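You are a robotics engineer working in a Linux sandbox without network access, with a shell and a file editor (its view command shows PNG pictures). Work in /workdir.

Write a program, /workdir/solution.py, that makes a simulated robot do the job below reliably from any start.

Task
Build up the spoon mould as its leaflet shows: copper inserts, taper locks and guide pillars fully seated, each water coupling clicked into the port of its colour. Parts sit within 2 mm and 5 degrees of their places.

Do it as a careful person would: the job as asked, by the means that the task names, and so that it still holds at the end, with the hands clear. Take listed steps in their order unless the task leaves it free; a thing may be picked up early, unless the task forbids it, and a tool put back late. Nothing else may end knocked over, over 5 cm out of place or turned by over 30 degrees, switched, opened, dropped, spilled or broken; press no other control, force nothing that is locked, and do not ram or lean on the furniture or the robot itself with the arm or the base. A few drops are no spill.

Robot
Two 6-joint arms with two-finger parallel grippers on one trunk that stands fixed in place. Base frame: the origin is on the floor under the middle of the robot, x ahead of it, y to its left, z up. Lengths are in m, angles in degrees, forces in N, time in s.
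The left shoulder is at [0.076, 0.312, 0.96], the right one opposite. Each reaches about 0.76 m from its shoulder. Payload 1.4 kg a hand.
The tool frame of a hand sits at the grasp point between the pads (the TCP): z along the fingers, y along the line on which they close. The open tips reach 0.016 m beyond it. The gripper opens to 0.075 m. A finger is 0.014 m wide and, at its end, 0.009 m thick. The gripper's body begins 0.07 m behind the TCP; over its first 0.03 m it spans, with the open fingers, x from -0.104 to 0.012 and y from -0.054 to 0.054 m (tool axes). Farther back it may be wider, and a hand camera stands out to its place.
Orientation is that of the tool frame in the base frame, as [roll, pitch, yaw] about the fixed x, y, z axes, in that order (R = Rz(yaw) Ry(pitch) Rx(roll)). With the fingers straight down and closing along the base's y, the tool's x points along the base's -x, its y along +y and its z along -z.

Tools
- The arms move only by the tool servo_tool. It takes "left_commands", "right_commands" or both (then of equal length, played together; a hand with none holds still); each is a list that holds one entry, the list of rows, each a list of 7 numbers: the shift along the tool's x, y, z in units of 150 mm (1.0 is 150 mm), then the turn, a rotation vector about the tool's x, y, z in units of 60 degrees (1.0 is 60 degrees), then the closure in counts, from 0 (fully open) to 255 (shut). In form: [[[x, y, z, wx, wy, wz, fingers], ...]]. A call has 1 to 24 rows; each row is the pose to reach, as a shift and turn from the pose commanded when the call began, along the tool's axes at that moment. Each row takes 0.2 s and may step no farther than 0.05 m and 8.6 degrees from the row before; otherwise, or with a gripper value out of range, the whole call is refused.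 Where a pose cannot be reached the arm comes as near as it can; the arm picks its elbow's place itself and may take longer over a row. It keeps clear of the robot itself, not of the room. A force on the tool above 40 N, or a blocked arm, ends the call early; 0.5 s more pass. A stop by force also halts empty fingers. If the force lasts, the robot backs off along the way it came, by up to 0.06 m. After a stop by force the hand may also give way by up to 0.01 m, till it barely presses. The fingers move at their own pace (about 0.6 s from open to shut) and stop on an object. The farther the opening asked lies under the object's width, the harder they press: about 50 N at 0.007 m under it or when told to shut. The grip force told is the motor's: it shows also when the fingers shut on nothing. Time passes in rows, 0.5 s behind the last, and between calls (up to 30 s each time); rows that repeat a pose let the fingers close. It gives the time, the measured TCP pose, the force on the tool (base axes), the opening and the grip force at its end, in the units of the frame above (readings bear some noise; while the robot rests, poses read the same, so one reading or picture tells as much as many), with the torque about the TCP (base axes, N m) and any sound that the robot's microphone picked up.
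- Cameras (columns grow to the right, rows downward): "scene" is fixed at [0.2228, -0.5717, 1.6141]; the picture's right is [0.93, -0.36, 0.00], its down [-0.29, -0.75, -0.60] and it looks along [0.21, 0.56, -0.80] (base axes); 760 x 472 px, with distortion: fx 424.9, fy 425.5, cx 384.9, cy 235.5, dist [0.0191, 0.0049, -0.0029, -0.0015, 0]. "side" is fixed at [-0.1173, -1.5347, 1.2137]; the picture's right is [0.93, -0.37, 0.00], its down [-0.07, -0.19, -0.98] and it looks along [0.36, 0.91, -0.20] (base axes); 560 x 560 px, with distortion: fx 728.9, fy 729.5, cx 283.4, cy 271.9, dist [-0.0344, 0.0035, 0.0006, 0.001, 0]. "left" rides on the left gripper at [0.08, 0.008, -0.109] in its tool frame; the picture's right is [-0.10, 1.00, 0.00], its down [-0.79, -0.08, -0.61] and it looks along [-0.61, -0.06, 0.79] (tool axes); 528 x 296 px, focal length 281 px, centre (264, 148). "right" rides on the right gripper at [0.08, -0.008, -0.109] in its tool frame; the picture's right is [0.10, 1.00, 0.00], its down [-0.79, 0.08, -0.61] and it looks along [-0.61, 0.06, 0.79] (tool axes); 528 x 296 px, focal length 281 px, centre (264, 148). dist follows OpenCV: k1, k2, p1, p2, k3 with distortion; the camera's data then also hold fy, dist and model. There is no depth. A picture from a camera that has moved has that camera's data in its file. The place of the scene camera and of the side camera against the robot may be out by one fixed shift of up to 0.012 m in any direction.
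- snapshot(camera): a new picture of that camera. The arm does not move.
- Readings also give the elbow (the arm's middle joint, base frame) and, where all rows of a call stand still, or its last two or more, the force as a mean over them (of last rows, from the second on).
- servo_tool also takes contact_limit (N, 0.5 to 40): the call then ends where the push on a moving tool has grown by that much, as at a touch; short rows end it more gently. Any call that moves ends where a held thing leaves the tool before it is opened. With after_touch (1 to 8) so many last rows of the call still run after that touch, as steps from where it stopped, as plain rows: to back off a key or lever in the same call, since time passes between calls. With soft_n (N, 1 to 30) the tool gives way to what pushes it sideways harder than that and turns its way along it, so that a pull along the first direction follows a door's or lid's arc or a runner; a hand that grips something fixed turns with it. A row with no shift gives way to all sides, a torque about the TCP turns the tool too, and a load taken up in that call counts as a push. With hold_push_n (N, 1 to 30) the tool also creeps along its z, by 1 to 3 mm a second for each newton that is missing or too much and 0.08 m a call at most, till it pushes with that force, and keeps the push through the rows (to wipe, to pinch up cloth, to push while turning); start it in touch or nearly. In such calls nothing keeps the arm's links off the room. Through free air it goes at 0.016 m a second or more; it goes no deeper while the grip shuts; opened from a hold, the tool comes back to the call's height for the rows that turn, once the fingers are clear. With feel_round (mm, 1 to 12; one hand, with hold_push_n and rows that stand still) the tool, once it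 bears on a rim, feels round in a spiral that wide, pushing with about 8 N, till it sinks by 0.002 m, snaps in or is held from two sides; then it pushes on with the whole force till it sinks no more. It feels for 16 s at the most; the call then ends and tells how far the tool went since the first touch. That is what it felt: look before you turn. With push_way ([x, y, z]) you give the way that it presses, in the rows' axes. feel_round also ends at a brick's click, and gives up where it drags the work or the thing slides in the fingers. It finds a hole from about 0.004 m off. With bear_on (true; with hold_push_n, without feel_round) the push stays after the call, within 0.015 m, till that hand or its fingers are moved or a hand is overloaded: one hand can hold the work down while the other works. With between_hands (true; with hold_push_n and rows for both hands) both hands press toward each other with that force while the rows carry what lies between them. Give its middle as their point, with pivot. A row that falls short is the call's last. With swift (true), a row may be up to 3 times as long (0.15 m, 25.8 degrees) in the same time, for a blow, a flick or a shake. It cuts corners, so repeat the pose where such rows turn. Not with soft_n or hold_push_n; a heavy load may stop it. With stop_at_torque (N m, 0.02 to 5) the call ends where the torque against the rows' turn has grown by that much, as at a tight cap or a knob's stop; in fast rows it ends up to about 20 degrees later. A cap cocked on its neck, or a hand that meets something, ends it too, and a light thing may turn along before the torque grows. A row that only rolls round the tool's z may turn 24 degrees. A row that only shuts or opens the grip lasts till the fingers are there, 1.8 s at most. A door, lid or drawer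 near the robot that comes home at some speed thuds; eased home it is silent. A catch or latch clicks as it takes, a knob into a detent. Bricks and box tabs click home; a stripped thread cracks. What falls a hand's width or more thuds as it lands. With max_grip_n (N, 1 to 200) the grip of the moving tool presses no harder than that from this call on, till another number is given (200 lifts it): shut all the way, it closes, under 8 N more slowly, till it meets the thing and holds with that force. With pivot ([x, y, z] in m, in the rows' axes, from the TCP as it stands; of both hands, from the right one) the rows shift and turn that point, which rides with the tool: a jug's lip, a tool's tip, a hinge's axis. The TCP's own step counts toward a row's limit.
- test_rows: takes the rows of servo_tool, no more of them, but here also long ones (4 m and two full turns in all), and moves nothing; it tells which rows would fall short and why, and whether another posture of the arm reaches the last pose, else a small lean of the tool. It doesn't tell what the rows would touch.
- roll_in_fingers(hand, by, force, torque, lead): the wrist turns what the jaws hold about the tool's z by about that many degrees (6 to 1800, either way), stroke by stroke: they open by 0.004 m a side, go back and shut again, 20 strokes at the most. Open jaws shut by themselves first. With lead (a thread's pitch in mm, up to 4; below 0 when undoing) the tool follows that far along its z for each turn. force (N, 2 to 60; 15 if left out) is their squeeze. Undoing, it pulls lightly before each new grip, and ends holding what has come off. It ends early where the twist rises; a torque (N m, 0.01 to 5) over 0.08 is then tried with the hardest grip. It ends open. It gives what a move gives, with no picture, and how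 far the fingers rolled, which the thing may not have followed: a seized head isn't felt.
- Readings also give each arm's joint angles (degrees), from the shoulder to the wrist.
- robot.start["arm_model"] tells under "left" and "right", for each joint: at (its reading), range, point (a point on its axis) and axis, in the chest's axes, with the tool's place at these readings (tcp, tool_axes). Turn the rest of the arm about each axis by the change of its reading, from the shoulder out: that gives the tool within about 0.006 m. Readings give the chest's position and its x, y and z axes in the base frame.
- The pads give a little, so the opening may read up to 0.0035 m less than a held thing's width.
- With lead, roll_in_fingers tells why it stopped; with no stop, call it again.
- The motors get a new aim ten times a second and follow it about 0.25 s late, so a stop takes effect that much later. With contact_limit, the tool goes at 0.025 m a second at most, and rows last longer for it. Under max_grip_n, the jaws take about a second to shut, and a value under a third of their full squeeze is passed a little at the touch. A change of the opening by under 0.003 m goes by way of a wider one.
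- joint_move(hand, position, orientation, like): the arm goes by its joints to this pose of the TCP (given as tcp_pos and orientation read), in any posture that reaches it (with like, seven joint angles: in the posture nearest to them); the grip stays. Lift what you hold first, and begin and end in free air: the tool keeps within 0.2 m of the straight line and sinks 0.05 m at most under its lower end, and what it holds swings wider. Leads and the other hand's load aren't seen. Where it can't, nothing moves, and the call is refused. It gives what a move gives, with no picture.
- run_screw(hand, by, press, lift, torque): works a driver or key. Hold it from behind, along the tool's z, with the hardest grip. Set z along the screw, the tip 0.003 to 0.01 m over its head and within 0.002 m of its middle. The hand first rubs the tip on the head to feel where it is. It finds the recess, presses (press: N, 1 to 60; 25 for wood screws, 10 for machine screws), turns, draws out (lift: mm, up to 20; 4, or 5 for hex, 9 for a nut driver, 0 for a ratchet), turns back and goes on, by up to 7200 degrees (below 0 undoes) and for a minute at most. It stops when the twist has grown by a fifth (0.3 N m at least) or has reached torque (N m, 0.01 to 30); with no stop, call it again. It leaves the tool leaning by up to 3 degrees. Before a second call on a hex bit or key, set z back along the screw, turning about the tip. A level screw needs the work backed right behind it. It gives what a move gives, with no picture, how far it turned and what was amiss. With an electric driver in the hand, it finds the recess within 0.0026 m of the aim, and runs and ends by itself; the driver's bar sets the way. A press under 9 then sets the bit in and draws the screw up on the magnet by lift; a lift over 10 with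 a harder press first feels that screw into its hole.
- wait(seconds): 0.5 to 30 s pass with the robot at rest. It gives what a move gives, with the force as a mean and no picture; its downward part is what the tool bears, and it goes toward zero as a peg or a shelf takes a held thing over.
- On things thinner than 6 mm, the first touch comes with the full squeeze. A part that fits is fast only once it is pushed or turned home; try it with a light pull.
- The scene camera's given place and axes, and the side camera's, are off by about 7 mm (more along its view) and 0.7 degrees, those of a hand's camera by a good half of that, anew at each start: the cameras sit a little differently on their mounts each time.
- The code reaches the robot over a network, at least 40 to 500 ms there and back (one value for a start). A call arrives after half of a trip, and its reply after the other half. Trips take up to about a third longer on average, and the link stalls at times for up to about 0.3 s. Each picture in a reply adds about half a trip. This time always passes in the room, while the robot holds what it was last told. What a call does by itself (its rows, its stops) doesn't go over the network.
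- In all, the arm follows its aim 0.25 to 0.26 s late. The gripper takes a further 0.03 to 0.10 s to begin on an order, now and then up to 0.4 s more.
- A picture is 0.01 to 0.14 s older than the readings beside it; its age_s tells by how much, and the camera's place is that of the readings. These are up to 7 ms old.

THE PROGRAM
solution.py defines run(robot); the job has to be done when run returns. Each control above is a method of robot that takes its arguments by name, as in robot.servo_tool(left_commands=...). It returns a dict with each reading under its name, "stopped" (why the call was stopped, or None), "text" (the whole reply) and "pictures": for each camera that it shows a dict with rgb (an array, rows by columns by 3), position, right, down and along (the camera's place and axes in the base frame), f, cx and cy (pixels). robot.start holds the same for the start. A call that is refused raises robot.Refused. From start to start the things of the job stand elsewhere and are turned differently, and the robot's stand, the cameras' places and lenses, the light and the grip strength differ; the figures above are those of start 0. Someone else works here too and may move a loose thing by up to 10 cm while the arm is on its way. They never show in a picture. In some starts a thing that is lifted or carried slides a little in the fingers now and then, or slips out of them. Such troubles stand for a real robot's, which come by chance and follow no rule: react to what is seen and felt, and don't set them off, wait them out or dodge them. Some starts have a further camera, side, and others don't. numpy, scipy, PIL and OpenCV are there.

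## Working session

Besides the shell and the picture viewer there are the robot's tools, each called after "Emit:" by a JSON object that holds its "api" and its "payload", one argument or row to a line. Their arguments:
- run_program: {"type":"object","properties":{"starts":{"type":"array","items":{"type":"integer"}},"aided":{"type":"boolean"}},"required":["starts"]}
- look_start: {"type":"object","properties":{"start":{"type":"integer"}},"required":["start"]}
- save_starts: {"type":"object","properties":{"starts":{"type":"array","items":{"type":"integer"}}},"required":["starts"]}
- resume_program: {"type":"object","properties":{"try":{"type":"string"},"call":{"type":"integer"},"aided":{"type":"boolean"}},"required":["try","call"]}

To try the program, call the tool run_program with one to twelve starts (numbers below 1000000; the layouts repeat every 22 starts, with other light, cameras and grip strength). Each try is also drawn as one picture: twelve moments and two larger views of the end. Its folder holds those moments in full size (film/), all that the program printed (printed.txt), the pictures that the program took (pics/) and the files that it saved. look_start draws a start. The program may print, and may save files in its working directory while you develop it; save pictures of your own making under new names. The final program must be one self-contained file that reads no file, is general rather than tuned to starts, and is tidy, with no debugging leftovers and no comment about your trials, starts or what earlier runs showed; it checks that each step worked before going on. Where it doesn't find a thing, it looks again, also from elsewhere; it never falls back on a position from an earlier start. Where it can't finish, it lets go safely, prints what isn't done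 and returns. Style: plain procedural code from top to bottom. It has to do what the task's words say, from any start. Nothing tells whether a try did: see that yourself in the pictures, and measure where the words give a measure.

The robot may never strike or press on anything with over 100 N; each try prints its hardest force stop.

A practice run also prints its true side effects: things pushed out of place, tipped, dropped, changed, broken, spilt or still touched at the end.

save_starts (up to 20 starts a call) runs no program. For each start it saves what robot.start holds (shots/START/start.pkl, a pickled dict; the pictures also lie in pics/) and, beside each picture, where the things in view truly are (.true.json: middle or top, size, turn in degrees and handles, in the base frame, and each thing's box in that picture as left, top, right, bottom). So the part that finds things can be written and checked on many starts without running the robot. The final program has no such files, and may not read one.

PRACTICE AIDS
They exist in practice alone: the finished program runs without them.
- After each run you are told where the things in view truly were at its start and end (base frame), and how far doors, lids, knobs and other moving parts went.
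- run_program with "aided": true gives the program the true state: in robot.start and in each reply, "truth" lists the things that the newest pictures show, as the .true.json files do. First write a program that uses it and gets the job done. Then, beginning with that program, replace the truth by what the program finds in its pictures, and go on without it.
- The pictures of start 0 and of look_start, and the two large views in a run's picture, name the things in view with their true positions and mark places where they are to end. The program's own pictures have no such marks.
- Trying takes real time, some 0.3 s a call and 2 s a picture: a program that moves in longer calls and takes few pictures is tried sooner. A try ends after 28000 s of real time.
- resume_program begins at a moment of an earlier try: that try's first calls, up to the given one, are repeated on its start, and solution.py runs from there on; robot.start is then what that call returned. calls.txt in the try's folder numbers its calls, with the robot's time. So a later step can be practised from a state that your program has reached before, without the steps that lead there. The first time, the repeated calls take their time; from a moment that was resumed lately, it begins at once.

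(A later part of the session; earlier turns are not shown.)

```bash
cd /workdir; cat src/4_mould.py src/5_parts.py src/6_room.py
```

```text
# ---------------------------------------------------------------- the mould and the calibration

# Solid blocks of the mould and the two racks beside it: low and high corner, mm.
PLATE = ((-90, -122, -40), (90, 122, 0))
RUNNER = ((-48.2, -12.9, 0), (48.2, 12.9, 10.9))
MANIFOLD = ((-44.4, 127.6, -40), (44.4, 168, -5.9))
BED = ((-90, -146, -40), (90, 171, -26.2))
RACKS = [((-100, -248.6, -40), (100, -200, -13.6)), ((-3.2, 214.1, -40), (93.4, 255, -20))]
# The next work place: its rig, its leaflet and its hoses.
NEIGHBOURS = [((15, -800, -40), (130, -338, 35)), ((150, -800, -40), (360, -410, 230)), ((-195, -800, -40), (-40, -415, -24))]
TABLE_LOW, TABLE_HIGH = np.array([-235, -420]), np.array([300, 315])
COUPLINGS = ('red', 'blue')
SEAT_DEPTH = {'insert': 0.013, 'lock': 0.012, 'red': 0.014, 'blue': 0.014, 'pillar': 0.026, 'thick': 0.026}


def new_places():
    """Where the parts go, in the order of the leaflet; mouth is the middle of the opening (mm)."""
    rows = [('insert', (x, y, 0)) for x in (31, -31) for y in (47, -47)]
    rows += [('lock', (72, 0, 0)), ('lock', (-72, 0, 0)), ('red', (24, 147.8, -5.9)), ('blue', (-24, 147.8, -5.9))]
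    rows += [('pillar', (66, 102, 0)), ('pillar', (66, -102, 0)), ('pillar', (-66, 102, 0)), ('thick', (-66, -102, 0))]
    return [Record(kind=kind, mouth=np.array(mouth, float), part=None, misses=0) for kind, mouth in rows]


def mouth_pose(place):
    """A part's pose just as it enters its place."""
    return frame(rot_z(math.copysign(90, place.mouth[1])), place.mouth * MM)


def seat_pose(place):
    return shifted(mouth_pose(place), -UP * SEAT_DEPTH[place.kind])


def rim(edges, chamfer, eye):
    """The dark edge of a chamfered opening: the chamfer's foot where its face shows, else its top."""
    inward = np.cross(UP, edges[:, 3:6])
    shows = ((eye - edges[:, :3]) * (inward + UP)).sum(1) > 0
    edges[:, :3] -= chamfer * np.where(shows[:, None], UP, inward)
    return edges


def mould_outline(eye):
    """The edges of the mould, its racks and the parts that are home, as far as they show from the eye."""
    edges = [oblong(*PLATE, 0, 9), oblong(*RUNNER, RUNNER[1][2], 8), oblong(*MANIFOLD, MANIFOLD[1][2], 8, -1),
             oblong(*BED, BED[1][2], 12)] + [oblong(low, high, high[2], 12, -1) for low, high in RACKS]
    blocks = [RUNNER, MANIFOLD, (PLATE[0], (90, 122, -3))] + RACKS
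    for place in S.places:
        x, y, _ = place.mouth
        if place.kind == 'insert':
            sides = oblong((x - 19.2, y - 31.2), (x + 19.2, y + 31.2), 0, 6.5, 1)
            sides = sides[(sides[:, :2] - [x, y]) @ [-1, 1] * np.sign(y) < 40]
            edges.append(sides if place.part else rim(sides, 1.5, eye))
        elif place.kind in COUPLINGS:
            edges.append(ring(place.mouth, 15.1, 18, 1))
        elif not place.part:
            edges.append(rim(ring(place.mouth, 7.9 if place.kind == 'pillar' else 9.9, 16, 1), 1.3, eye))
        if place.part:
            R, foot = seat_pose(place)[:3, :3], seat_pose(place)[:3, 3] / MM
            own = place.part.shape.outline((eye - foot) @ R)[::2]
            own = own[own[:, 2] > SEAT_DEPTH[place.kind] / MM - 0.1]
            edges.append(np.c_[own[:, :3] @ R.T + foot, own[:, 3:6] @ R.T, own[:, 6]])
            core = [1, 1, 1] if place.kind == 'insert' else [0.7, 0.7, 1]
            blocks += [np.sort(np.multiply(box, core) @ R.T, 0) + foot for box in place.part.shape.boxes]
    edges = np.vstack(edges)
    return edges[~hidden_by([(np.add(low, 0.3), np.add(high, -0.3)) for low, high in blocks], edges[:, :3], eye)]


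def find_mould(view):
    """The mould's pose in the base frame from a fixed camera's picture, or None."""
    cell, half = 0.003, 54
    x, y = np.meshgrid(np.arange(0.1, 1.0, cell), np.arange(-0.6, 0.6, cell))
    above = sample(view.image, project(view, np.dstack([x, y, np.full_like(x, PLATE_HEIGHT)])))
    field = edge_field(above, 0.3, 0.6)
    edges = mould_outline(np.array([0, 0, 1000.0]))
    edges = edges[np.abs(edges[:, 2]) < 3]
    found = []
    for yaw in range(-90, 90, 3):
        cells = np.round(edges[:, :3] @ rot_z(yaw).T * MM / cell).astype(int) + half
        way = edges[:, 3:6] @ rot_z(yaw).T
        pattern = np.zeros((2 * half + 1, 2 * half + 1, 2), np.float32)
        pattern[cells[:, 1], cells[:, 0]] = np.c_[way[:, 1] ** 2 - way[:, 0] ** 2, -2 * way[:, 0] * way[:, 1]]
        _, score, _, (i, j) = cv2.minMaxLoc(cv2.matchTemplate(field, pattern, cv2.TM_CCORR))
        for flip in (0, 180):
            pose = frame(rot_z(yaw + flip), [x[0, i + half], y[j + half, 0], PLATE_HEIGHT])
            found.append((score / len(edges) + 0.3 * np.clip(port_contrast(view, pose), -0.3, 0.3), pose))
    pose = max(found, key=lambda pair: pair[0])[1]
    best = fit([view], mould_outline, pose, pose, [0.7, 0.7, 3, 0.01, 0.01, 0.005], (3, 2, 2, 1.5))
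    S.log.append(('mould', best.share, port_contrast(view, best.pose))) #DEV
    return best.pose if best.share > 0.45 and port_contrast(view, best.pose) > 0.1 else None


def port_contrast(view, pose):
    """How much redder the red port's ring is than the blue one's."""
    colours = [sample(view.image, project(view, apply(pose, ring(place.mouth, 11, 16)[:, :3] * MM))).mean(0)
               for place in S.places if place.kind in COUPLINGS]
    red, blue = [(c[0] - c[2]) / (c.mean() + 1) for c in colours]
    return red - blue


def finger_outline(eye):
    return np.vstack([line((FINGER[a] + [0, 37.5, 0]) * [1, m, 1], (FINGER[b] + [0, 37.5, 0]) * [1, m, 1], count, sign * m)
                      for m in (1, -1) for a, b, count, sign in FINGER_EDGES])


def measure_mount(arm, views):
    """Where the camera sits on the hand, from pictures of the open fingers. False if they are not found."""
    bare = [Record(**{**vars(view), 'pose': arm.mount, 'free': np.ones_like(view.free)}) for view in views]
    axes = frame(arm.mount[:3, :3])
    moves = move_grid(axes, 0, 0, 0, span(0.010, MM), span(0.010, MM), span(0.018, 3 * MM))
    found = search(bare, finger_outline, np.eye(4), moves, axes, [0.3, 0.3, 0.3, 0.005, 0.005, 0.008], 2)
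    S.log.append(('mount', arm.name, found.share)) #DEV
    if found.share > 0.6:
        arm.mount = inverse(found.pose) @ arm.mount
    return found.share > 0.6


def sight_mould(view, doubts):
    """Correct a hand view's pose by the mould in it, searching ever wider (degrees). Returns the fit, or None."""
    for doubt in doubts:
        moves = move_grid(view.pose, span(doubt, 0.5), span(doubt, 0.5), span(0.7 * doubt, 2), 0, 0, 0)
        spread = np.repeat([1, 0.005], 3) * (0.6 if doubt < 4 else 3)
        found = search([view], mould_outline, np.eye(4), moves, view.pose, spread, min(8, len(moves)))
        found = fit([view], mould_outline, found.pose, view.pose, spread) if doubt else found
        S.log.append(('sight', view.arm.name, doubt, found.share, found.count, untwist(inverse(view.pose) @ found.pose @ view.pose))) #DEV
        if found.share > 0.7 and found.count > (35 if doubt < 4 else 100):
            view.pose = inverse(found.pose) @ view.pose
            return found
    return None


def calibrate(arm):
    """Fit where an arm stands, its joint offsets and the set of its hand to its sightings of the mould."""
    usual = np.r_[0, math.radians(-0.93), np.zeros(13), -0.0018, 0, -0.0021]
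    spread = np.r_[np.radians([0.5, 0.6, 1.5]), 0.012, 0.012, 0.003, [1.8] * 6, np.radians([0.2] * 3), [0.001] * 3]
    shoulder = frame(p=[0.06, 0.3 * arm.side, 0.96])

    def misfit(scaled):
        x = usual + scaled * spread
        arm.base = twist(np.r_[0, 0, x[2:6]]) @ S.base @ shoulder @ frame(turn([x[0], x[1], 0])) @ inverse(shoulder)
        arm.offset, arm.wrist = x[6:12], twist(x[12:])
        errors = []
        for sight in arm.sights:
            gap = inverse(sight.pose) @ unfixed_pose(arm, sight.q) @ arm.mount
            error = sight.weight @ np.r_[cv2.Rodrigues(gap[:3, :3])[0].ravel(), gap[:3, 3]]
            errors.append(error / (1 + (error @ error) / 30) ** 0.25)
        return np.concatenate(errors + [scaled])

    arm.calibration = least_squares(misfit, arm.calibration, method='lm', max_nfev=200, xtol=1e-4, ftol=1e-4).x
    misfit(arm.calibration)


# ---------------------------------------------------------------- the parts

def turned_outline(profile, sign):
    """Outline of a turned part with this profile of (height, radius), mm. The outside is to the right of the way."""
    heights, radii = np.array(profile, float).T
    slopes = np.arctan2(np.diff(radii), np.diff(heights) + 1e-9)
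    bulges = np.diff(np.r_[math.pi / 2, slopes, -math.pi / 2]) < -0.3
    rims = np.vstack([ring((0, 0, z), r, max(14, round(3 * r))) for z, r in zip(heights[bulges], radii[bulges])])
    depths = np.linspace(-1, 1, 49)[:, None] ** 3 * 40 + np.linspace(-1, 1, 49)[:, None] * 20

    def outline(eye):
        edges, out = [rims], [rims[:, :3] * [1, 1, 0]]
        for (z0, r0), (z1, r1) in zip(profile, profile[1:]):
            cosine = (r0 + (r1 - r0) / max(z1 - z0, 1e-6) * (eye[2] - z0)) / max(length(eye[:2]), 1e-6)
            if z1 - z0 > 2.9 and abs(cosine) < 1:
                for way in (1, -1):
                    spoke = rot_z(bearing(eye) + way * math.degrees(math.acos(cosine)))[:, 0]
                    edges.append(line(spoke * r0 + UP * z0, spoke * r1 + UP * z1, max(3, round((z1 - z0) / 2.5)), 0))
                    out.append(np.tile(spoke, (len(edges[-1]), 1)))
        edges, out = np.vstack(edges), np.vstack(out)
        sight = (edges[:, :3] - eye) / length(edges[:, :3] - eye)[:, None]
        rays = edges[:, None, :3] + sight[:, None] * depths
        inside = length(rays[..., :2]) < np.interp(rays[..., 2], heights + 1e-6 * np.arange(len(heights)), radii, 0, 0) - 0.3
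        edges[:, 3:6] *= np.sign((np.cross(sight, edges[:, 3:6]) * out).sum(1) + 1e-9)[:, None]
        edges[:, 6] = sign
        return edges[~inside.any(1)]

    return outline


def turned_shape(profile, bodies, weight, sign=0):
    """bodies are the plain cylinders that stand for it when keeping clear: bottom, top and radius."""
    points = np.vstack([ring((0, 0, z), r, 10)[:, :3] for a, b, r in bodies for z in np.linspace(a, b, 2 + int(b - a) // 10)])
    return Record(outline=turned_outline(profile, sign), points=points * MM, weight=weight, height=profile[-1][0] * MM,
                  bodies=bodies, boxes=[((-r, -r, a), (r, r, b)) for a, b, r in bodies])


def pillar_shape(r, weight):
    profile = [(0, r - 1.5), (1.5, r), (26, r), (26, r + 3), (30, r + 3), (30, r), (68, r), (74.5, r - 1.3), (76, r - 2.8)]
    return turned_shape(profile, [(0, 26, r), (26, 30, r + 3), (30, 76, r)], weight)


def coupling_shape():
    profile = [(0, 3.6), (1.5, 4.8), (14, 4.8), (14, 8.8), (15, 9.4), (31, 9.4), (32, 8.7), (32, 4.7), (37, 4.7), (38, 3.9),
               (41, 3.9), (42, 4.4), (45.2, 4.4), (46, 3.8)]
    return turned_shape(profile, [(0, 14, 5), (14, 32, 10), (32, 46, 4.5)], 0.4)


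# An insert seen from above, with its bowl towards +x (mm).
INSERT = np.array([(-31, -19), (31, -19), (31, 8.5), (20.5, 19), (-31, 19)], float)
INSERT_HEIGHT = 24
BOWL = np.array([(-27, 4.2), (-11.5, 6.8), (-5, 11), (5, 12.7), (15, 11), (22, 6.5), (25, 0)])
BOWL_EDGES = loop(np.vstack([BOWL, BOWL[-2::-1] * [1, -1]]), INSERT_HEIGHT, 4)


def insert_outline(eye):
    ways = np.roll(INSERT, -1, 0) - INSERT
    facing = ((eye[:2] - INSERT) * ways[:, ::-1] * [1, -1]).sum(1) > 0
    edges = [BOWL_EDGES] if eye[2] > INSERT_HEIGHT + 0.3 * length(eye) else []
    for i, (a, b) in enumerate(zip(INSERT, np.roll(INSERT, -1, 0))):
        for z, seen in ((INSERT_HEIGHT, eye[2] > INSERT_HEIGHT), (0.8, eye[2] < 0)):
            if seen or facing[i]:
                edges.append(line([*a, z], [*b, z], round(math.dist(a, b) / 3.5)))
        if facing[i] != facing[i - 1]:
            edges.append(line([*a, 0], [*a, INSERT_HEIGHT], 8))
    return np.vstack(edges)


def insert_shape():
    box = ((-31, -19, 0), (31, 19, INSERT_HEIGHT))
    points = np.vstack([loop(INSERT, z, 9)[:, :3] for z in (0, 12, 24)] + [np.c_[INSERT, np.full(5, z)] for z in (0, 24)])
    return Record(outline=insert_outline, points=points * MM, weight=4.0, height=INSERT_HEIGHT * MM, boxes=[box])


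SHAPES = {'insert': insert_shape(), 'red': coupling_shape(), 'blue': coupling_shape(),
          'lock': turned_shape([(0, 8.5), (1.3, 9.8), (12, 9.8), (12, 12.9), (22.5, 12.9), (22.5, 10), (33.5, 7.7), (34.5, 7)],
                               [(0, 12, 10), (12, 22, 13.5), (22, 35, 10.5)], 1.0, 1),
          'pillar': pillar_shape(8, 1.2), 'thick': pillar_shape(10, 1.8)}


# ---------------------------------------------------------------- keeping clear

# The robot's beam and the feet of its arms, with a berth (base frame, mm).
TRUNK = [((-100, -460, 600), (195, 460, 850)), ((-30, 220, 850), (150, 380, 1040)), ((-30, -380, 850), (150, -220, 1040))]
# The leaflet's face in a frame of its own, whose z runs up the sheet from the middle of its lower edge.
LEAFLET, LEAFLET_LEAN = ((0, -210, 0), (60, 210, 297)), 27


def filled(low, high, spacing):
    """Points all over the faces of a box."""
    axes = [np.linspace(a, b, max(2, math.ceil((b - a) / spacing) + 1)) for a, b in zip(low, high)]
    points = np.stack(np.meshgrid(*axes), -1).reshape(-1, 3)
    return points[((points == low) | (points == high)).any(1)]


def finger_points():
    """Points on the wedge of one finger (mm)."""
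    points = []
    for z in (16, 11, 6, 0, -6, -13, -21, -30, -42, -55, -70):
        far, thick = max(-7 - 1.1 * (16 - z), -100), np.interp(z, [-47, -11, 16], [23, 9.5, 8])
        points += [(x, y, z) for x in np.linspace(7, far, min(3 + (16 - z) // 9, 8)) for y in (0, thick)]
    points += [(7, np.interp(z, [-47, -11], [23, 9.5]) * share, z) for z in (-17, -26, -36, -48) for share in (0.2, 0.7)]
    return np.array(points)


FINGER_POINTS = finger_points()
# The gripper's body, its neck, its motor, the camera's stalk and the camera.
BODY_POINTS = np.vstack([filled((-104, -55, -100), (12, 55, -65), 18), filled((-76, -32, -138), (-12, 32, -119), 22),
                         filled((-76, -95, -205), (-12, 95, -138), 28), filled((14, -10, -126), (80, 10, -114), 20),
                         filled((-20, -11, -17), (20, 11, -1), 14) @ rot_y(-38).T[[1, 0, 2]] + [80, 0, -109]])


def fingers_at(width):
    finger = FINGER_POINTS * MM + [0, width / 2, 0]
    return np.vstack([finger, finger * [1, -1, 1]])


def hand_points(width):
    return np.vstack([fingers_at(width), BODY_POINTS * MM])


def block(pose, low, high, round_=False):
    """An obstacle: a box in a frame of its own (mm), or the upright cylinder inside that box."""
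    middle = apply(pose, np.add(low, high) / 2 * MM)
    return Record(inward=inverse(frame(pose[:3, :3], middle)), middle=middle, half=np.subtract(high, low) / 2 * MM, round=round_)


def arm_blocks(arm):
    """An arm as obstacles, with the berth that the robot itself insists on."""
    M, (elbow, wrist, _) = tool_pose(arm), links(arm.side, arm.q)
    along = rot_z(bearing(wrist - elbow)) @ rot_y(-math.degrees(math.asin((wrist - elbow)[2] / FOREARM)))
    return [block(M, (-130, -100, -260), (40, 100, -45)), block(M, (-70, -70, -45), (30, 70, 40)),
            block(M, (40, -45, -150), (125, 45, -75)), block(arm.base @ frame(along, elbow), (-60, -65, -75), (310, 65, 65))]


def part_blocks(part):
    return [block(part.pose, *box, part.kind != 'insert') for box in part.shape.boxes]


def fixtures():
    things = [block(np.eye(4), *box) for box in [PLATE, RUNNER, MANIFOLD, BED] + RACKS + NEIGHBOURS]
    return things + [block(S.base, *box) for box in TRUNK] + ([] if S.leaflet is None else [block(S.leaflet, *LEAFLET)])


def bodies(*without):
    return [body for part in S.parts if part.pose is not None and all(part is not one for one in without)
            for body in part_blocks(part)]


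def scenery(without=None):
    return fixtures() + bodies(without)


def obstacles(arm, without=None):
    """All that an arm has to keep clear of."""
    return scenery(without) + arm_blocks(other_arm(arm))


def hidden(things, points, eye):
    """Which points lie behind any of these things, seen from the eye."""
    middle, behind = points.mean(0), np.zeros(len(points), bool)
    size, way = length(points - middle).max(), eye - middle
    for thing in things:
        nearest = middle + way * np.clip((thing.middle - middle) @ way / (way @ way), 0, 1)
        if length(thing.middle - nearest) < length(thing.half) + size:
            behind |= hidden_by([(MM - thing.half, thing.half - MM)], apply(thing.inward, points), apply(thing.inward, eye))
    return behind


def distances(thing, points):
    out = np.abs(apply(thing.inward, points)) - thing.half
    if thing.round:
        out = np.stack([length(out[..., :2] + thing.half[:2]) - thing.half[0], out[..., 2]], -1)
    return length(np.maximum(out, 0)) + np.minimum(out.max(-1), 0)


def clearance(points, things, enough=0.03, floor=TABLE):
    """Smallest distance from the points to the table or a thing, up to what is enough."""
    least = min(enough, points[:, 2].min() - floor)
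    low, high = points.min(0), points.max(0)
    for thing in things:
        if length(np.clip(thing.middle, low, high) - thing.middle) < length(thing.half) + least:
            least = min(least, distances(thing, points).min())
    return least


def carried_points(arm):
    points = hand_points(arm.width)
    return points if arm.held is None else np.vstack([points, apply(arm.held.in_hand, arm.held.shape.points)])


def upright_path(arm, q, rise):
    """Joint angles on the way up from these, drawing in where the elbow would else get too straight; or None."""
    M, path = tool_pose(arm, q), []
    inward = rot_z(bearing(shoulder_of(arm) - M[:3, 3]))[:, 0]
    for height in np.linspace(0, rise, 1 + math.ceil(rise / 0.025))[1:]:
        choices = (reach_near(arm, shifted(M, UP * height + inward * draw)) for draw in np.arange(0, 0.07, 0.003))
        path.append(next((one for one in choices if one is not None and one[2] > min(EASY_ELBOW, q[2] + 100 * height)), None))
    return None if any(one is None for one in path) else path


def route(arm, goal):
    """Up, across and down to the goal's joint angles, no higher than the things on the way demand."""
    here, there, points, things = tool_pose(arm), tool_pose(arm, goal), carried_points(arm), obstacles(arm, arm.held)
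    ends = [clearance(apply(M, points), things) for M in (here, there)]
    best, best_room = joint_line(arm.q, goal), -1.0
    floor = TABLE + 0.062 * (length((there - here)[:2, 3]) > 0.06)
    for height in np.arange(min(here[2, 3], there[2, 3]), 0.26, 0.02):
        up, down = (upright_path(arm, q, max(0.0, height - M[2, 3])) for q, M in ((arm.q, here), (goal, there)))
        if up is None or down is None:
            continue
        start, end = ([arm.q] + up)[-1], ([goal] + down)[-1]
        room = min(clearance(apply(tool_pose(arm, q), points), things, floor=floor) for q in [start] + joint_line(start, end, 2.5))
        if room > best_room:
            best, best_room = up + joint_line(start, end) + ([goal] + down)[-2::-1], room
        if room > 0.022 or (room > 0.8 * min(ends) > 0.004 and np.abs(end - start).max() < 6):
            break
    return best


def travel(arm, M):
    """Take a hand to a pose, with the other arm out of the way unless it holds a part.

    Rows count from the robot's own aim, which may creep; the closing joint move pins it down again.
    """
    if other_arm(arm).held is None:
        park(other_arm(arm))
    arm.fix = frame(p=-UP * SAG * (arm.held.shape.weight if arm.held else 0))
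    follow(arm, route(arm, reach(arm, M)))
    joint_move(arm, arm.aim)


def rest_joints(arm):
    return backward(arm.side, frame(hand_axes(0, 0), [0.25, 0.42 * arm.side, 1.0]))


def parked(arm):
    return np.abs(arm.q - rest_joints(arm)).max() < 6


def park(arm):
    if not parked(arm):
        follow(arm, route(arm, rest_joints(arm)))


def viewpoint(arm, target, distance, steepness, swing=0.0, heading=None, across=(0, 0, 0)):
    """A pose of the hand from which its camera sees the target clear of the fingers, or None.

    It looks down by about `steepness`, along `heading` or else turned by `swing` from straight out,
    and squarely to the direction `across`.
    """
    heading = bearing(target - shoulder_of(arm)) + swing if heading is None else heading
    grid = np.meshgrid(heading + span(90, 15), np.arange(-40, 66, 5), span(90, 30), span(0.45, 0.45), (0.85, 1, 1.15, 1.3, 1.5, 1.8))
    headings, tilts, rolls, asides, scales = (x.ravel() for x in grid)
    hands = np.tile(np.eye(4), (len(tilts), 1, 1))
    hands[:, :3, :3] = Rotation.from_euler('ZYZ', np.c_[headings, 180 - tilts, rolls], degrees=True).as_matrix()
    rays = np.einsum('nij,nj->ni', (hands @ arm.mount)[:, :3, :3], np.c_[asides, -0.22 + 0 * asides, 1 + 0 * asides])
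    rays /= length(rays)[:, None]
    eyes = target - rays * distance * scales[:, None]
    hands[:, :3, 3] = eyes - (hands @ arm.mount)[:, :3, 3]
    slopes, turns = np.degrees(np.arcsin(-rays[:, 2])), np.degrees(np.arctan2(*(rays @ rot_z(heading))[:, 1::-1].T))
    cost = np.abs(turns) * math.cos(math.radians(steepness)) / 14 + np.abs(slopes - steepness) / 10 + np.abs(scales - 1) / 0.2
    cost += np.abs(rolls) / 45 + np.abs(asides) / 0.35 + 25 * np.abs(rays @ across)
    cost += 5 * hidden_by([PLATE, MANIFOLD] + RACKS, eyes / MM, target / MM)
    q, spare = true_joints(arm, hands)
    possible = np.flatnonzero((spare.min(1) > 5) & (q[:, 2] > EASY_ELBOW) & (slopes > 10))
    points, things = carried_points(arm), obstacles(arm, arm.held)
    for M in hands[possible[np.argsort(cost[possible])[:400]]]:
        if clearance(apply(M, points), things, 0.05) > S.caution:
            return M
    return None
```

```bash
cd /workdir; cat src/7_find.py src/8_plan.py
```

```text
# ---------------------------------------------------------------- finding things on the table

UNSEEN, OTHER, GREEN, STEEL, COPPER, DARK, RED, BLUE = range(8)
SURE = 0.62
# For each kind: its colour, and points inside it (mm) that show in that colour from all sides.
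COLOURS = {'insert': (COPPER, [(x, y, 13) for x in (-21, 0, 19) for y in (-10, 10)]),
           'lock': (DARK, [(0, 0, 7), (0, 0, 17), (0, 0, 26)]),
           'red': (RED, [(0, 0, 20), (0, 0, 24)]), 'blue': (BLUE, [(0, 0, 20), (0, 0, 24)]),
           'pillar': (STEEL, [(0, 0, 28), (0, 0, 66), (0, 0, 72)]), 'thick': (STEEL, [(0, 0, 28), (0, 0, 66), (0, 0, 72)])}
LYING_LEANS = {'lock': (90,), 'red': (62, 90, 118), 'blue': (62, 90, 118), 'pillar': (94,), 'thick': (94,)}


def tints(view):
    """Redness, blueness and brightness of each pixel, as logarithms."""
    c = np.log(cv2.GaussianBlur(view.rgb.astype(np.float32), (0, 0), 0.7) + 6)
    return np.dstack([c[..., 0] - c[..., 1], c[..., 2] - c[..., 1], c[..., 1]])


def table_grid(step, height=0.0):
    x, y = np.meshgrid(*(np.arange(a * MM, b * MM, step) for a, b in zip(TABLE_LOW, TABLE_HIGH)), indexing='ij')
    return np.c_[x.ravel(), y.ravel(), np.full(x.size, TABLE + height)]


def in_sight(view, points, things):
    seen = (sample(view.free, project(view, points)) > 0) & (apply(inverse(view.pose), points)[:, 2] > 0.04)
    if seen.any():
        seen[seen] = ~hidden(things, points[seen], view.pose[:3, 3])
    return seen


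def table_colour(views):
    """The table's tints in these views of one camera."""
    points, things = table_grid(0.01), scenery()
    points = points[points[:, 0] < 0.1]
    return np.median(np.vstack([sample(tints(view), project(view, points[in_sight(view, points, things)])) for view in views]), 0)


def label(view):
    """Sort a view's pixels by their colour against the table's."""
    red, blue, light = np.moveaxis(tints(view) - view.arm.table, 2, 0)
    view.labels = np.select([red > 0.75, (red < -0.2) & (blue - red > 0.55), (light < -1.05) & (np.abs(red) < 0.4) & (blue < 0.45),
                             (red > 0.24) & (blue < 0.04), (np.abs(red) > 0.3) | (np.abs(blue) > 0.3), red + blue > 0.09],
                            [RED, BLUE, DARK, COPPER, OTHER, STEEL], GREEN).astype(np.uint8)


def colours_at(views, points, things):
    """The colour that each view shows at each point."""
    found = np.zeros((len(views), len(points)), int)
    for row, view in zip(found, views):
        seen = in_sight(view, points, things)
        columns, rows = project(view, points[seen]).round().astype(int).T
        row[seen] = view.labels[rows, columns]
    return found


def find_leaflet(views):
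    """The leaflet's pose, from where the green of the table ends at its edges."""
    rims = [((0, y, 0), (0, 0, 5)) for y in range(-200, 201, 25)]
    rims += [((0, 210 * way, z), (0, -5 * way, 0)) for way in (1, -1) for z in range(8, 70, 12)]
    places, inward = np.array(rims).transpose(1, 0, 2) * MM
    things = [block(np.eye(4), *box) for box in [PLATE] + RACKS + NEIGHBOURS]
    middle = np.array([0.0, 0.15, 0.0])
    for limits, steps in (((9, 0.056, 0.16), (3, 0.008, 0.01)), ((2, 0.006, 0.015), (1, 0.002, 0.003))):
        grid = middle + np.stack(np.meshgrid(*map(span, limits, steps)), -1).reshape(-1, 3)
        poses = np.array([frame(rot_z(yaw) @ rot_y(LEAFLET_LEAN), (x, y, TABLE)) for yaw, x, y in grid])
        inner, outer = (colours_at(views, apply_each(poses, places + way * inward).reshape(-1, 3), things) for way in (1, -1))
        score = ((inner == STEEL) & (outer == GREEN)).reshape(len(views), len(grid), -1).sum((0, 2))
        middle = grid[score.argmax()]
    S.log.append(('leaflet', middle, score.max())) #DEV
    return poses[score.argmax()]


def heart(kind):
    """The point of a part that shows its colour most surely."""
    return {'insert': 13, 'lock': 17, 'red': 22, 'blue': 22}.get(kind, 70) * MM * UP


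def rests(kind, fallen):
    """The poses in which a part can rest with its heart above the origin."""
    if kind == 'insert':
        turns = [np.eye(3), rot_x(90), rot_x(-90), rot_x(180), rot_y(90), rot_y(-90)] if fallen else [np.eye(3)]
    else:
        turns = [rot_y(tilt) for tilt in LYING_LEANS[kind]] if fallen else [np.eye(3)]
    poses = []
    for R in turns:
        middle, low = R @ heart(kind), (SHAPES[kind].points @ R.T)[:, 2].min()
        yaws = range(0, 360 if fallen else 180, 15) if fallen or kind == 'insert' else [0]
        poses += [frame(rot_z(yaw)) @ frame(R, -np.r_[middle[:2], low]) for yaw in yaws]
    return poses


def open_outline(shape, pose, things):
    """A part's outline without the edges that other things hide when it is near this pose."""
    def outline(eye):
        edges = shape.outline(eye)
        return edges[~hidden(things, apply(pose, edges[:, :3] * MM), apply(pose, eye * MM))]
    return outline


def colour_share(views, kind, poses, things):
    """For each pose of a part, how well the views agree with its colour."""
    colour, probes = COLOURS[kind]
    points = apply_each(poses, np.array(probes) * MM)
    found = colours_at(views, points.reshape(-1, 3), things).reshape(len(views), len(poses), -1)
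    return ((found == colour).sum((0, 2)) / ((found != UNSEEN).sum((0, 2)) + 0.5 * len(probes)))


def nearest_views(views, point, things, count):
    seeing = [view for view in views if in_sight(view, point[None], things)[0]]
    return sorted(seeing, key=lambda view: length(view.pose[:3, 3] - point))[:count]


def floor_under(points):
    """Height of what a part would rest on at these places."""
    heights = np.full(len(points), TABLE)
    pockets = [(place.mouth - (19, 31, 0), place.mouth + (19, 31, 11 if place.part else -13)) for place in S.places[:4]]
    for low, high in [BED, PLATE, MANIFOLD, RUNNER] + RACKS + pockets:
        heights[((points[:, :2] > np.array(low[:2]) * MM) & (points[:, :2] < np.array(high[:2]) * MM)).all(1)] = high[2] * MM
    return heights


def open_cells(step):
    """Places where a loose part may be."""
    cells = table_grid(step)
    sheet = apply(inverse(S.leaflet), cells)
    cells[:, 2] = floor_under(cells)
    return cells[(sheet[:, 0] < 0) | (np.abs(sheet[:, 1]) > 0.212)]


def guesses(views, kind, fallen, things, cells):
    """Likely poses of a part of this kind over these cells, the best first."""
    shape, postures, colour = SHAPES[kind], rests(kind, fallen), COLOURS[kind][0]
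    rises = np.array([apply(pose, heart(kind))[2] for pose in postures])
    found = colours_at(views, cells + UP * rises.mean(), things)
    cells = cells[(found == colour).sum(0) / ((found != UNSEEN).sum(0) + 0.5) > 0.4]
    tiles, best = np.floor(cells / [0.04, 0.04, 0.005]), []
    for tile in np.unique(tiles, axis=0):
        spots = cells[(tiles == tile).all(1)]
        near = nearest_views(views, spots.mean(0) + UP * rises.mean(), things, 6)
        poses = np.array([[shifted(posture, spot) for spot in spots] for posture in postures])
        shares = colour_share(views, kind, poses.reshape(-1, 4, 4), things).reshape(poses.shape[:2])
        for row, share in zip(poses, shares):
            good = share > max(0.35, 0.7 * shares.max())
            if near and good.any():
                middle = row[good][good.sum() // 2]
                outline = open_outline(shape, middle, things)
                support, count = sum(np.array(edge_scores(view, outline, middle, row[good] @ inverse(middle))) for view in near)
                score = support / (count + 30)
                best.append((score.max(), row[good][score.argmax()]))
    return sorted(best, key=lambda pair: -pair[0])


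def grounding(found, things):
    """1 for a part that rests on something, less the more it floats or is sunk; it may be sunk in an open place."""
    gap = clearance(apply(found.pose, found.shape.points), things)
    in_place = any(not place.part and length((found.spot - place.mouth * MM)[:2]) < 0.03 for place in S.places)
    return 1 - np.clip(((gap if in_place else abs(gap)) - 0.002) / 0.015, 0, 0.4)


def fit_part(views, kind, pose, things, loose=False):
    """Fit a resting part to the views; loose if it may lean on something."""
    middle = apply(pose, heart(kind))
    near = nearest_views(views, middle, things, 8)
    if not near:
        return Record(kind=kind, shape=SHAPES[kind], pose=pose, share=0.0, count=0, merit=0.0, colour=0.0, views=0, spot=middle)
    tip, rise = (8, 0.003) if loose else (0.1, 0.0005)
    found = fit(near, open_outline(SHAPES[kind], pose, things), pose, frame(p=middle), [tip, tip, 8, 0.004, 0.004, rise], (4, 3, 2, 2))
    found.kind, found.shape, found.views = kind, SHAPES[kind], len(near)
    found.spot = apply(found.pose, UP * found.shape.height / 2)
    found.colour = colour_share(views, kind, found.pose[None], things)[0]
    found.merit = found.share * found.count / (found.count + 20) * min(1, found.colour / 0.5) * grounding(found, things)
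    return found


def best_of(finds):
    return max(finds, key=lambda found: found.merit)


def fit_leaning(views, found, things):
    """A better fit of a part, if there is one among the ways in which it may be propped up."""
    axes, near = frame(p=found.spot), nearest_views(views, found.spot, things, 5)
    if not near:
        return found
    moves = move_grid(axes, span(24, 12), span(24, 12), span(12, 12), span(0.006, 0.003), span(0.006, 0.003), np.arange(-0.009, 0.016, 0.003))
    pose = search(near, open_outline(found.shape, found.pose, things), found.pose, moves, axes, [8, 8, 8, 0.004, 0.004, 0.004], 5).pose
    other = fit_part(views, found.kind, pose, things, True)
    return other if other.merit > found.merit + 0.04 else found


def best_variant(views, kinds, pose, things, loose):
    """The best reading of the same edges: either way round, and as any of these kinds."""
    centre = frame(p=UP * SHAPES[kinds[0]].height / 2)
    turns = [rot_z(180), rot_x(180), rot_y(180)] if kinds[0] == 'insert' else [rot_x(180)]
    poses = [pose] + [pose @ centre @ frame(R) @ inverse(centre) for R in turns]
    fits = [fit_part(views, kind, other, things, loose) for kind in kinds for other in poses if loose or lean(other) < 20]
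    for found in fits: found.fits = sorted(round(one.merit, 2) for one in fits)[::-1] #DEV
    return best_of(fits)


def find_parts(views, kinds, fallen, count, cells):
    """Up to so many parts of these like kinds that no known part accounts for, the surest first."""
    things, found, kind = scenery(), [], kinds[0]
    candidates = [pose for score, pose in guesses(views, kind, fallen, things, cells) if score > 0.04]
    for number in range(count + 10):
        bodies = [body for one in S.parts + found if one.pose is not None for body in part_blocks(one)]
        candidates = [pose for pose in candidates if clearance(apply(pose, SHAPES[kind].points), bodies, floor=-1) > -0.003]
        if not candidates or sum(one.merit > SURE for one in found) >= count:
            break
        close = [length(apply(pose, heart(kind)) - apply(candidates[0], heart(kind))) < 0.012 for pose in candidates]
        rivals = [pose for pose, near in zip(candidates, close) if near][:4]
        candidates = [pose for pose, near in zip(candidates, close) if not near]
        rough = best_of(fit_part(views, kind, pose, things, fallen) for pose in rivals)
        rough = fit_leaning(views, rough, things) if fallen and number < 4 and rough.merit < 0.75 else rough
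        if rough.merit > 0.3:
            best = best_variant(views, kinds, rough.pose, things, fallen)
            found += [best] if best.merit > 0.4 else []
    return sorted(found, key=lambda one: -one.merit)
# ---------------------------------------------------------------- choosing grips and moves

GRIP_POINT = np.array([0.002, 0.0, 0.011])
# Grips from the side: the height of the pads' middle, how far that lies beyond the part's axis, the width to allow for (mm)
# and what the grip costs.
COUPLING_GRIPS = [(23.5, 0, 19, 0), (29, 0, 19, 2), (29, -3, 19, 6), (43, 0, 9.5, 4.5), (43, -3, 9.5, 9)]
PILLAR_GRIPS = [(9, 0, 5), (45, 0, 0), (54, 0, 0.3), (64, 0, 2), (70, 0, 6), (64, -4, 6), (70, -4, 10)]
SIDE_GRIPS = {'insert': [(height, 0, width, 0) for width in (62, 38) for height in (13, 24.3)], 'red': COUPLING_GRIPS, 'blue': COUPLING_GRIPS,
              'lock': [(18.5, 0, 26, 0), (23, 1, 26, 2), (18.5, -3, 26, 5), (33, 2.5, 23, 6), (34, 0.5, 23, 10), (34, -2.5, 23, 26)],
              'pillar': [(height, beyond, 16, cost) for height, beyond, cost in PILLAR_GRIPS],
              'thick': [(height, beyond, 20, cost) for height, beyond, cost in PILLAR_GRIPS]}
# How deep the hand has to take a part before it lets go, and what it costs not to take it all the way.
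RELEASE_DEPTHS = {'insert': [(0.002, 0), (-0.002, 5)], 'lock': [(0.006, 0), (0.001, 3), (-0.003, 6)],
                  'red': [(0.014, 0), (0.006, 4)], 'blue': [(0.014, 0), (0.006, 4)],
                  'pillar': [(0.026, 0), (0.012, 4)], 'thick': [(0.026, 0), (0.012, 4)]}
FIELD_LOW, FIELD_STEP, FIELD_SIZE = np.array([-0.46, -0.60, -0.048]), 0.004, (205, 290, 76)


def distance_field(things, field=None):
    """A grid of the distances to the nearest thing, up to 3 cm."""
    field = np.full(FIELD_SIZE, 0.03, np.float32) if field is None else field.copy()
    for thing in things:
        extent = np.abs(thing.inward[:3, :3].T) @ thing.half + 0.034
        low, high = (np.clip((thing.middle + way * extent - FIELD_LOW) / FIELD_STEP, 0, FIELD_SIZE).astype(int) for way in (-1, 1))
        for first in range(low[0], high[0], 12):
            cells = (slice(first, min(first + 12, high[0])), *map(slice, low[1:], high[1:]))
            field[cells] = np.minimum(field[cells], distances(thing, FIELD_LOW + FIELD_STEP * np.moveaxis(np.mgrid[cells], 0, -1)))
    return field


def field_without(part):
    return distance_field(bodies(part), S.field)


def room(field, poses, points, floor=TABLE):
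    """For each pose, the smallest distance of these points to the table or a thing."""
    least = np.empty(len(poses))
    for first in range(0, len(poses), 200):
        placed = apply_each(poses[first:first + 200], points)
        near = placed[..., 2] - floor
        cells = np.clip((placed - FIELD_LOW) / FIELD_STEP, 0, np.subtract(FIELD_SIZE, 1))
        close = field[tuple(np.moveaxis(cells.astype(int), -1, 0))] < 0.029
        near[close] = np.minimum(near[close], map_coordinates(field, cells[close].T, order=1))
        least[first:first + 200] = near.min(1)
    return np.minimum(least, 0.03)


def hold_at(R, height):
    """The hand's pose in a part's frame, with the middle of the pads on its axis at this height (mm)."""
    return frame(R, UP * height * MM - R @ GRIP_POINT)


def spun(kind, hold, stops):
    """The hand's poses that give the same hold, turned about the part's axis."""
    return np.array([hold] if kind == 'insert' else [frame(rot_z(spin)) @ hold for spin in np.arange(0, 360, 7.5 if stops else 15)])


def grips_for(kind, stops):
    """The ways to hold a part; the more stops on the table are allowed, the more unusual ways."""
    grips, own = [], part_blocks(Record(kind=kind, shape=SHAPES[kind], pose=np.eye(4)))
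    tilts = [np.r_[-40:78:5], np.r_[-40:35:5, 35:57:2.5, 57.5:70:1.25, 70:78:2.5], np.r_[-180:-40:10, -40:80:5, 80:180:10]][min(stops, 2)]
    for height, beyond, width, cost in SIDE_GRIPS[kind]:
        for tilt in tilts if beyond >= 0 else tilts[(tilts > 48) & (stops == 1)]:
            for spin in {62: (90, -90), 38: (0, 180)}.get(width, (0,)):
                hold = shifted(hold_at(hand_axes(spin, tilt), height), [beyond * MM * np.clip(tilt / 45, -1, 1), 0, 0])
                gap = clearance(apply(hold, fingers_at(width * MM + 0.008)), own, floor=-1) / MM
                if gap > -0.5 and (-45 < tilt < 80 or cost != 2) and (height > 10 or stops > 1):
                    grips.append(Record(holds=spun(kind, hold, stops), width=width * MM, cost=cost + max(0, 3 - gap) ** 2 / 2))
                    grips[-1].note = (spin, float(tilt), height, beyond) #DEV
    if stops > 1 and kind in ('lock', 'red', 'blue'):
        for way in (90, -90):
            hold = hold_at(rot_y(90) @ rot_z(way), SHAPES[kind].height / MM / 2)
            grips.append(Record(holds=spun(kind, hold, stops), width=SHAPES[kind].height, cost=4))
            grips[-1].note = 'ends' #DEV
    return grips


def strain(arm, hands, width, field):
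    """How awkward each pose of the hand is: near to things, to the end of the reach or to a failure. Infinite if impossible."""
    cost = np.full(len(hands), np.inf)
    good = np.flatnonzero(hands[:, 2, 2] < -0.2)
    q, spare = true_joints(arm, hands[good])
    good, q, spare = (x[spare.min(1) > 0] for x in (good, q, spare))
    fingers = room(field, hands[good], fingers_at(width), TABLE - 0.006) / MM
    good, q, spare, fingers = (x[fingers > -2.5] for x in (good, q, spare, fingers))
    body = room(field, hands[good], BODY_POINTS * MM) / MM
    terms = [(10 - fingers) / 5, (3 - fingers) / 1.2, (25 - body) / 10, (7 - body) / 2, (55 - q[:, 2]) / 15, (EASY_ELBOW - q[:, 2]) / 4,
             np.maximum(0, 12 - spare[:, [0, 1, 3, 4, 5]]).sum(1) / 6, np.abs(hands[good, 2, 1]) / 0.15]
    cost[good] = (np.maximum(terms, 0) ** 2).sum(0) + np.where(body < -3, np.inf, 0)
    for failed in S.failures:
        change = hands[good] - failed
        cost[good] += 3 * np.exp(-(change[:, :3, :3] ** 2).sum((1, 2)) / 0.3 - (length(change[:, :3, 3]) / 0.012) ** 2)
    return cost


def skewed(hands, skew):
    """Poses of the hand turned about the middle of its pads: round the upright, then round its heading.

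    Shutting the fingers turns the part to suit them.
    """
    turned = frame(rot_z(skew[0])) @ hands
    cants = Rotation.from_rotvec(np.cross(turned[..., :3, 1], UP).reshape(-1, 3) * skew[1], degrees=True).as_matrix()
    turned[..., :3, :3] = cants.reshape(turned[..., :3, :3].shape) @ turned[..., :3, :3]
    return shifted(turned, (hands - turned)[..., :3, :] @ np.r_[GRIP_POINT, 1])


def skewed_width(width, skew):
    """How wide the fingers have to be to pass a part that lies askew between them."""
    slant = math.tan(math.radians(length(skew)))
    return width + slant * (0.008 + 0.010 * slant)


def grip_strains(poses, grips, wanted, field, every=1, skew=(0, 0), cant=0.2):
    """Strain and best hold for each pose of a part, arm and wanted grip, of every so many holds that are level enough."""
    cost = np.full((len(poses), 2, len(grips)), np.inf)
    spin = np.zeros(cost.shape, int)
    for g, grip in enumerate(grips):
        hands, width = poses[:, None] @ grip.holds[::every], min(0.075, skewed_width(grip.width, skew) + 0.009)
        level = np.abs(hands[..., 2, 1]) < cant
        if not level.any() or length(skew) > 25 and grip.width > 0.03:
            continue
        hands = skewed(hands[level], skew) if any(skew) else hands[level]
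        for a in np.flatnonzero(wanted[:, g]):
            each = np.full(level.shape, np.inf)
            each[level] = strain(S.arms[a], hands, width, field)
            cost[:, a, g], spin[:, a, g] = each.min(1), every * each.argmin(1)
    return cost, spin


def seat_costs(place, grips, wanted, field):
    """Cost, best hold and depth of seating a part, for each arm and grip."""
    depths, extras = np.array(RELEASE_DEPTHS[place.kind]).T
    poses = np.array([shifted(mouth_pose(place), -UP * depth) for depth in depths])
    cost, spin = grip_strains(poses, grips, wanted, field)
    tilts = np.array([180 - lean(grip.holds[0]) for grip in grips])
    cost += extras[:, None, None] + np.abs(tilts - 20) / 40
    for a, arm in enumerate(S.arms):
        for g in np.flatnonzero(np.isfinite(cost[:, a]).any(0)):
            above = shifted(mouth_pose(place), UP * 0.025) @ grips[g].holds[spin[:, a, g]]
            cost[true_joints(arm, above)[1].min(1) <= 0, a, g] = np.inf
    best = cost.argmin(0)
    return cost.min(0), np.take_along_axis(spin, best[None], 0)[0], depths[best]


def spare_poses(kind, fallen, field, shunned):
    """Poses in which a part may be set down on the free table before the robot, and what each costs."""
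    spots = np.array([frame(p=(x, y, TABLE)) for x in (-0.19, -0.163, -0.135, -0.09, -0.05) for y in np.arange(-0.35, 0.281, 0.035)])
    spots = spots[[all(length((spot[:3, 3] - point)[:2]) > 0.05 for point in shunned) for spot in spots]]
    poses = []
    for posture in rests(kind, False) + [pose for pose in rests(kind, True) if fallen and 80 < lean(pose) < 100]:
        posture = shifted(posture, -apply(posture, UP * SHAPES[kind].height / 2) * [1, 1, 0])
        poses.append((spots if lean(posture) < 20 else spots[len(poses) % 3::3]) @ posture)
    poses = np.vstack(poses)
    gap = room(field, poses, SHAPES[kind].points, -1)
    return poses[gap > 0.012], (0.03 - gap[gap > 0.012]) / 0.012


def skews_for(part):
    """The angles by which the hand may be off the way that a part lies or stands."""
    if part.kind == 'insert':
        return [(angle, 0) for angle in span(24, 12)]
    return [(angle, 0) for angle in span(60, 12)] if lean(part.pose) > 45 else [(0, angle) for angle in span(18, 9)]


def pick_costs(part, grips, field, skews=((0, 0),)):
    """Cost, best hold and best skew of picking up a part, for each arm and grip."""
    wanted, cant = np.full((2, len(grips)), part.in_hand is None), 0.55 if part.kind == 'insert' else 0.3
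    cost, spin = np.array([grip_strains(part.pose[None], grips, wanted, field, 1, skew, cant) for skew in skews])[:, :, 0].swapaxes(0, 1)
    cost += (length(skews)[:, None, None] / 8) ** 2 + [grip.cost for grip in grips]
    best = cost.argmin(0)
    return cost.min(0), np.take_along_axis(spin, best[None], 0)[0].astype(int), np.array(skews)[best]


def best_move(part, place, field, stops, shunned=()):
    """The first move of the cheapest way for a part into a place, or without one just out of the way.

    It may take up to so many stops on the table, which keep away from the shunned points.
    """
    grips = grips_for(part.kind, stops)
    if part.in_hand is not None:
        grips.append(Record(holds=spun(part.kind, inverse(part.in_hand), stops), width=part.width, cost=0))
        grips[-1].note = 'held' #DEV
    pick, pick_spin, skew = pick_costs(part, grips, field)
    pick[[arm.held is part for arm in S.arms], -1] = 0
    wanted = np.isfinite(pick) | (stops > 0)
    onward, spin, depth = seat_costs(place, grips, wanted, field) if place else np.zeros((3, 2, len(grips)))
    goal = np.tile(mouth_pose(place) if place else np.eye(4), (2, len(grips), 1, 1))
    best = Record(cost=math.inf)
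    for stop in range(0 if place else 1, stops + 1):
        if stop == 1:
            if part.in_hand is None and pick.min() > 4:
                pick, pick_spin, skew = pick_costs(part, grips, field, skews_for(part))
            poses, pose_cost = spare_poses(part.kind, stops > 1, field, shunned)
            wanted = (pick < pick.min() + 8) | (onward < onward.min() + 4) & (place is not None) | (stops > 1)
            table, table_spin = grip_strains(poses, grips, wanted, field, 4)
        if stop:
            pause = (table + onward + [grip.cost for grip in grips]).min((1, 2)) + pose_cost + (8 if part.kind in COUPLINGS else 4)
            choice = (table + pause[:, None, None]).argmin(0)
            onward, spin = (np.take_along_axis(x, choice[None], 0)[0] for x in (table + pause[:, None, None], table_spin))
            goal = poses[choice]
        total = pick + onward
        a, g = np.unravel_index(total.argmin(), total.shape)
        if total[a, g] < best.cost:
            hold = grips[g].holds[pick_spin[a, g]]
            best = Record(cost=total[a, g], arm=S.arms[a], part=part, place=None if stop else place, depth=depth[a, g], hold=hold,
                          skew=skew[a, g], width=grips[g].width, goal=goal[a, g] @ grips[g].holds[spin[a, g]] @ inverse(hold))
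            best.note = (stop, grips[g].note, skew[a, g].tolist(), round(float(pick[a, g]), 1), round(float(onward[a, g]), 1)) #DEV
        if best.cost < min(pick.min(), 10) + 6 + 4 * stop or stop and not np.isfinite(pick).any() or not np.isfinite(onward).any():
            break
    return best


def stops_for(part):
    return 3 if part.fallen else 1


def clearing_move(part, place, cost):
    """A move that takes another loose part out of the way, if that is what makes this one so hard."""
    others = [other for other in loose_parts() if other is not part]
    move = best_move(part, place, distance_field(bodies(part, *others), S.field), stops_for(part))
    if not others or not move.cost < cost - 8:
        return None
    points = np.vstack([apply(pose @ move.hold, hand_points(move.width + 0.010)) for pose in (part.pose, move.goal)])
    blocker = min(others, key=lambda other: clearance(points, part_blocks(other), 1, -1))
    move = best_move(blocker, None, field_without(blocker), stops_for(blocker), points[::25])
    return move if move.cost < cost else None


def choose_move(place):
    """The best next move towards filling a place, or None."""
    parts = held_parts() or [part for part in loose_parts() if part.kind == place.kind]
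    best = Record(cost=math.inf)
    for direct in (True, False):
        for part in parts if best.cost > 6 else []:
            move = best_move(part, place, field_without(part), 0 if direct else stops_for(part))
            move.cost += part.takes
            best = move if move.cost < best.cost else best
    if best.cost > 14 and parts and not held_parts():
        best = clearing_move(best.part if best.cost < math.inf else parts[0], place, best.cost) or best
    return best if best.cost < math.inf else None


def shut_in(part):
    """Whether the parts that are seated before it would make a part much harder to pick up."""
    last = max(i for i, place in enumerate(S.places) if place.kind == part.kind)
    seated = [Record(kind=place.kind, shape=SHAPES[place.kind], pose=seat_pose(place)) for place in S.places[:last]]
    field = field_without(part)
    later = distance_field([body for other in seated for body in part_blocks(other)], field)
    if pick_costs(part, grips_for(part.kind, 0), later)[0].min() < 5:
        return False
    grips = grips_for(part.kind, stops_for(part))
    return pick_costs(part, grips, later)[0].min() > pick_costs(part, grips, field)[0].min() + 4
```

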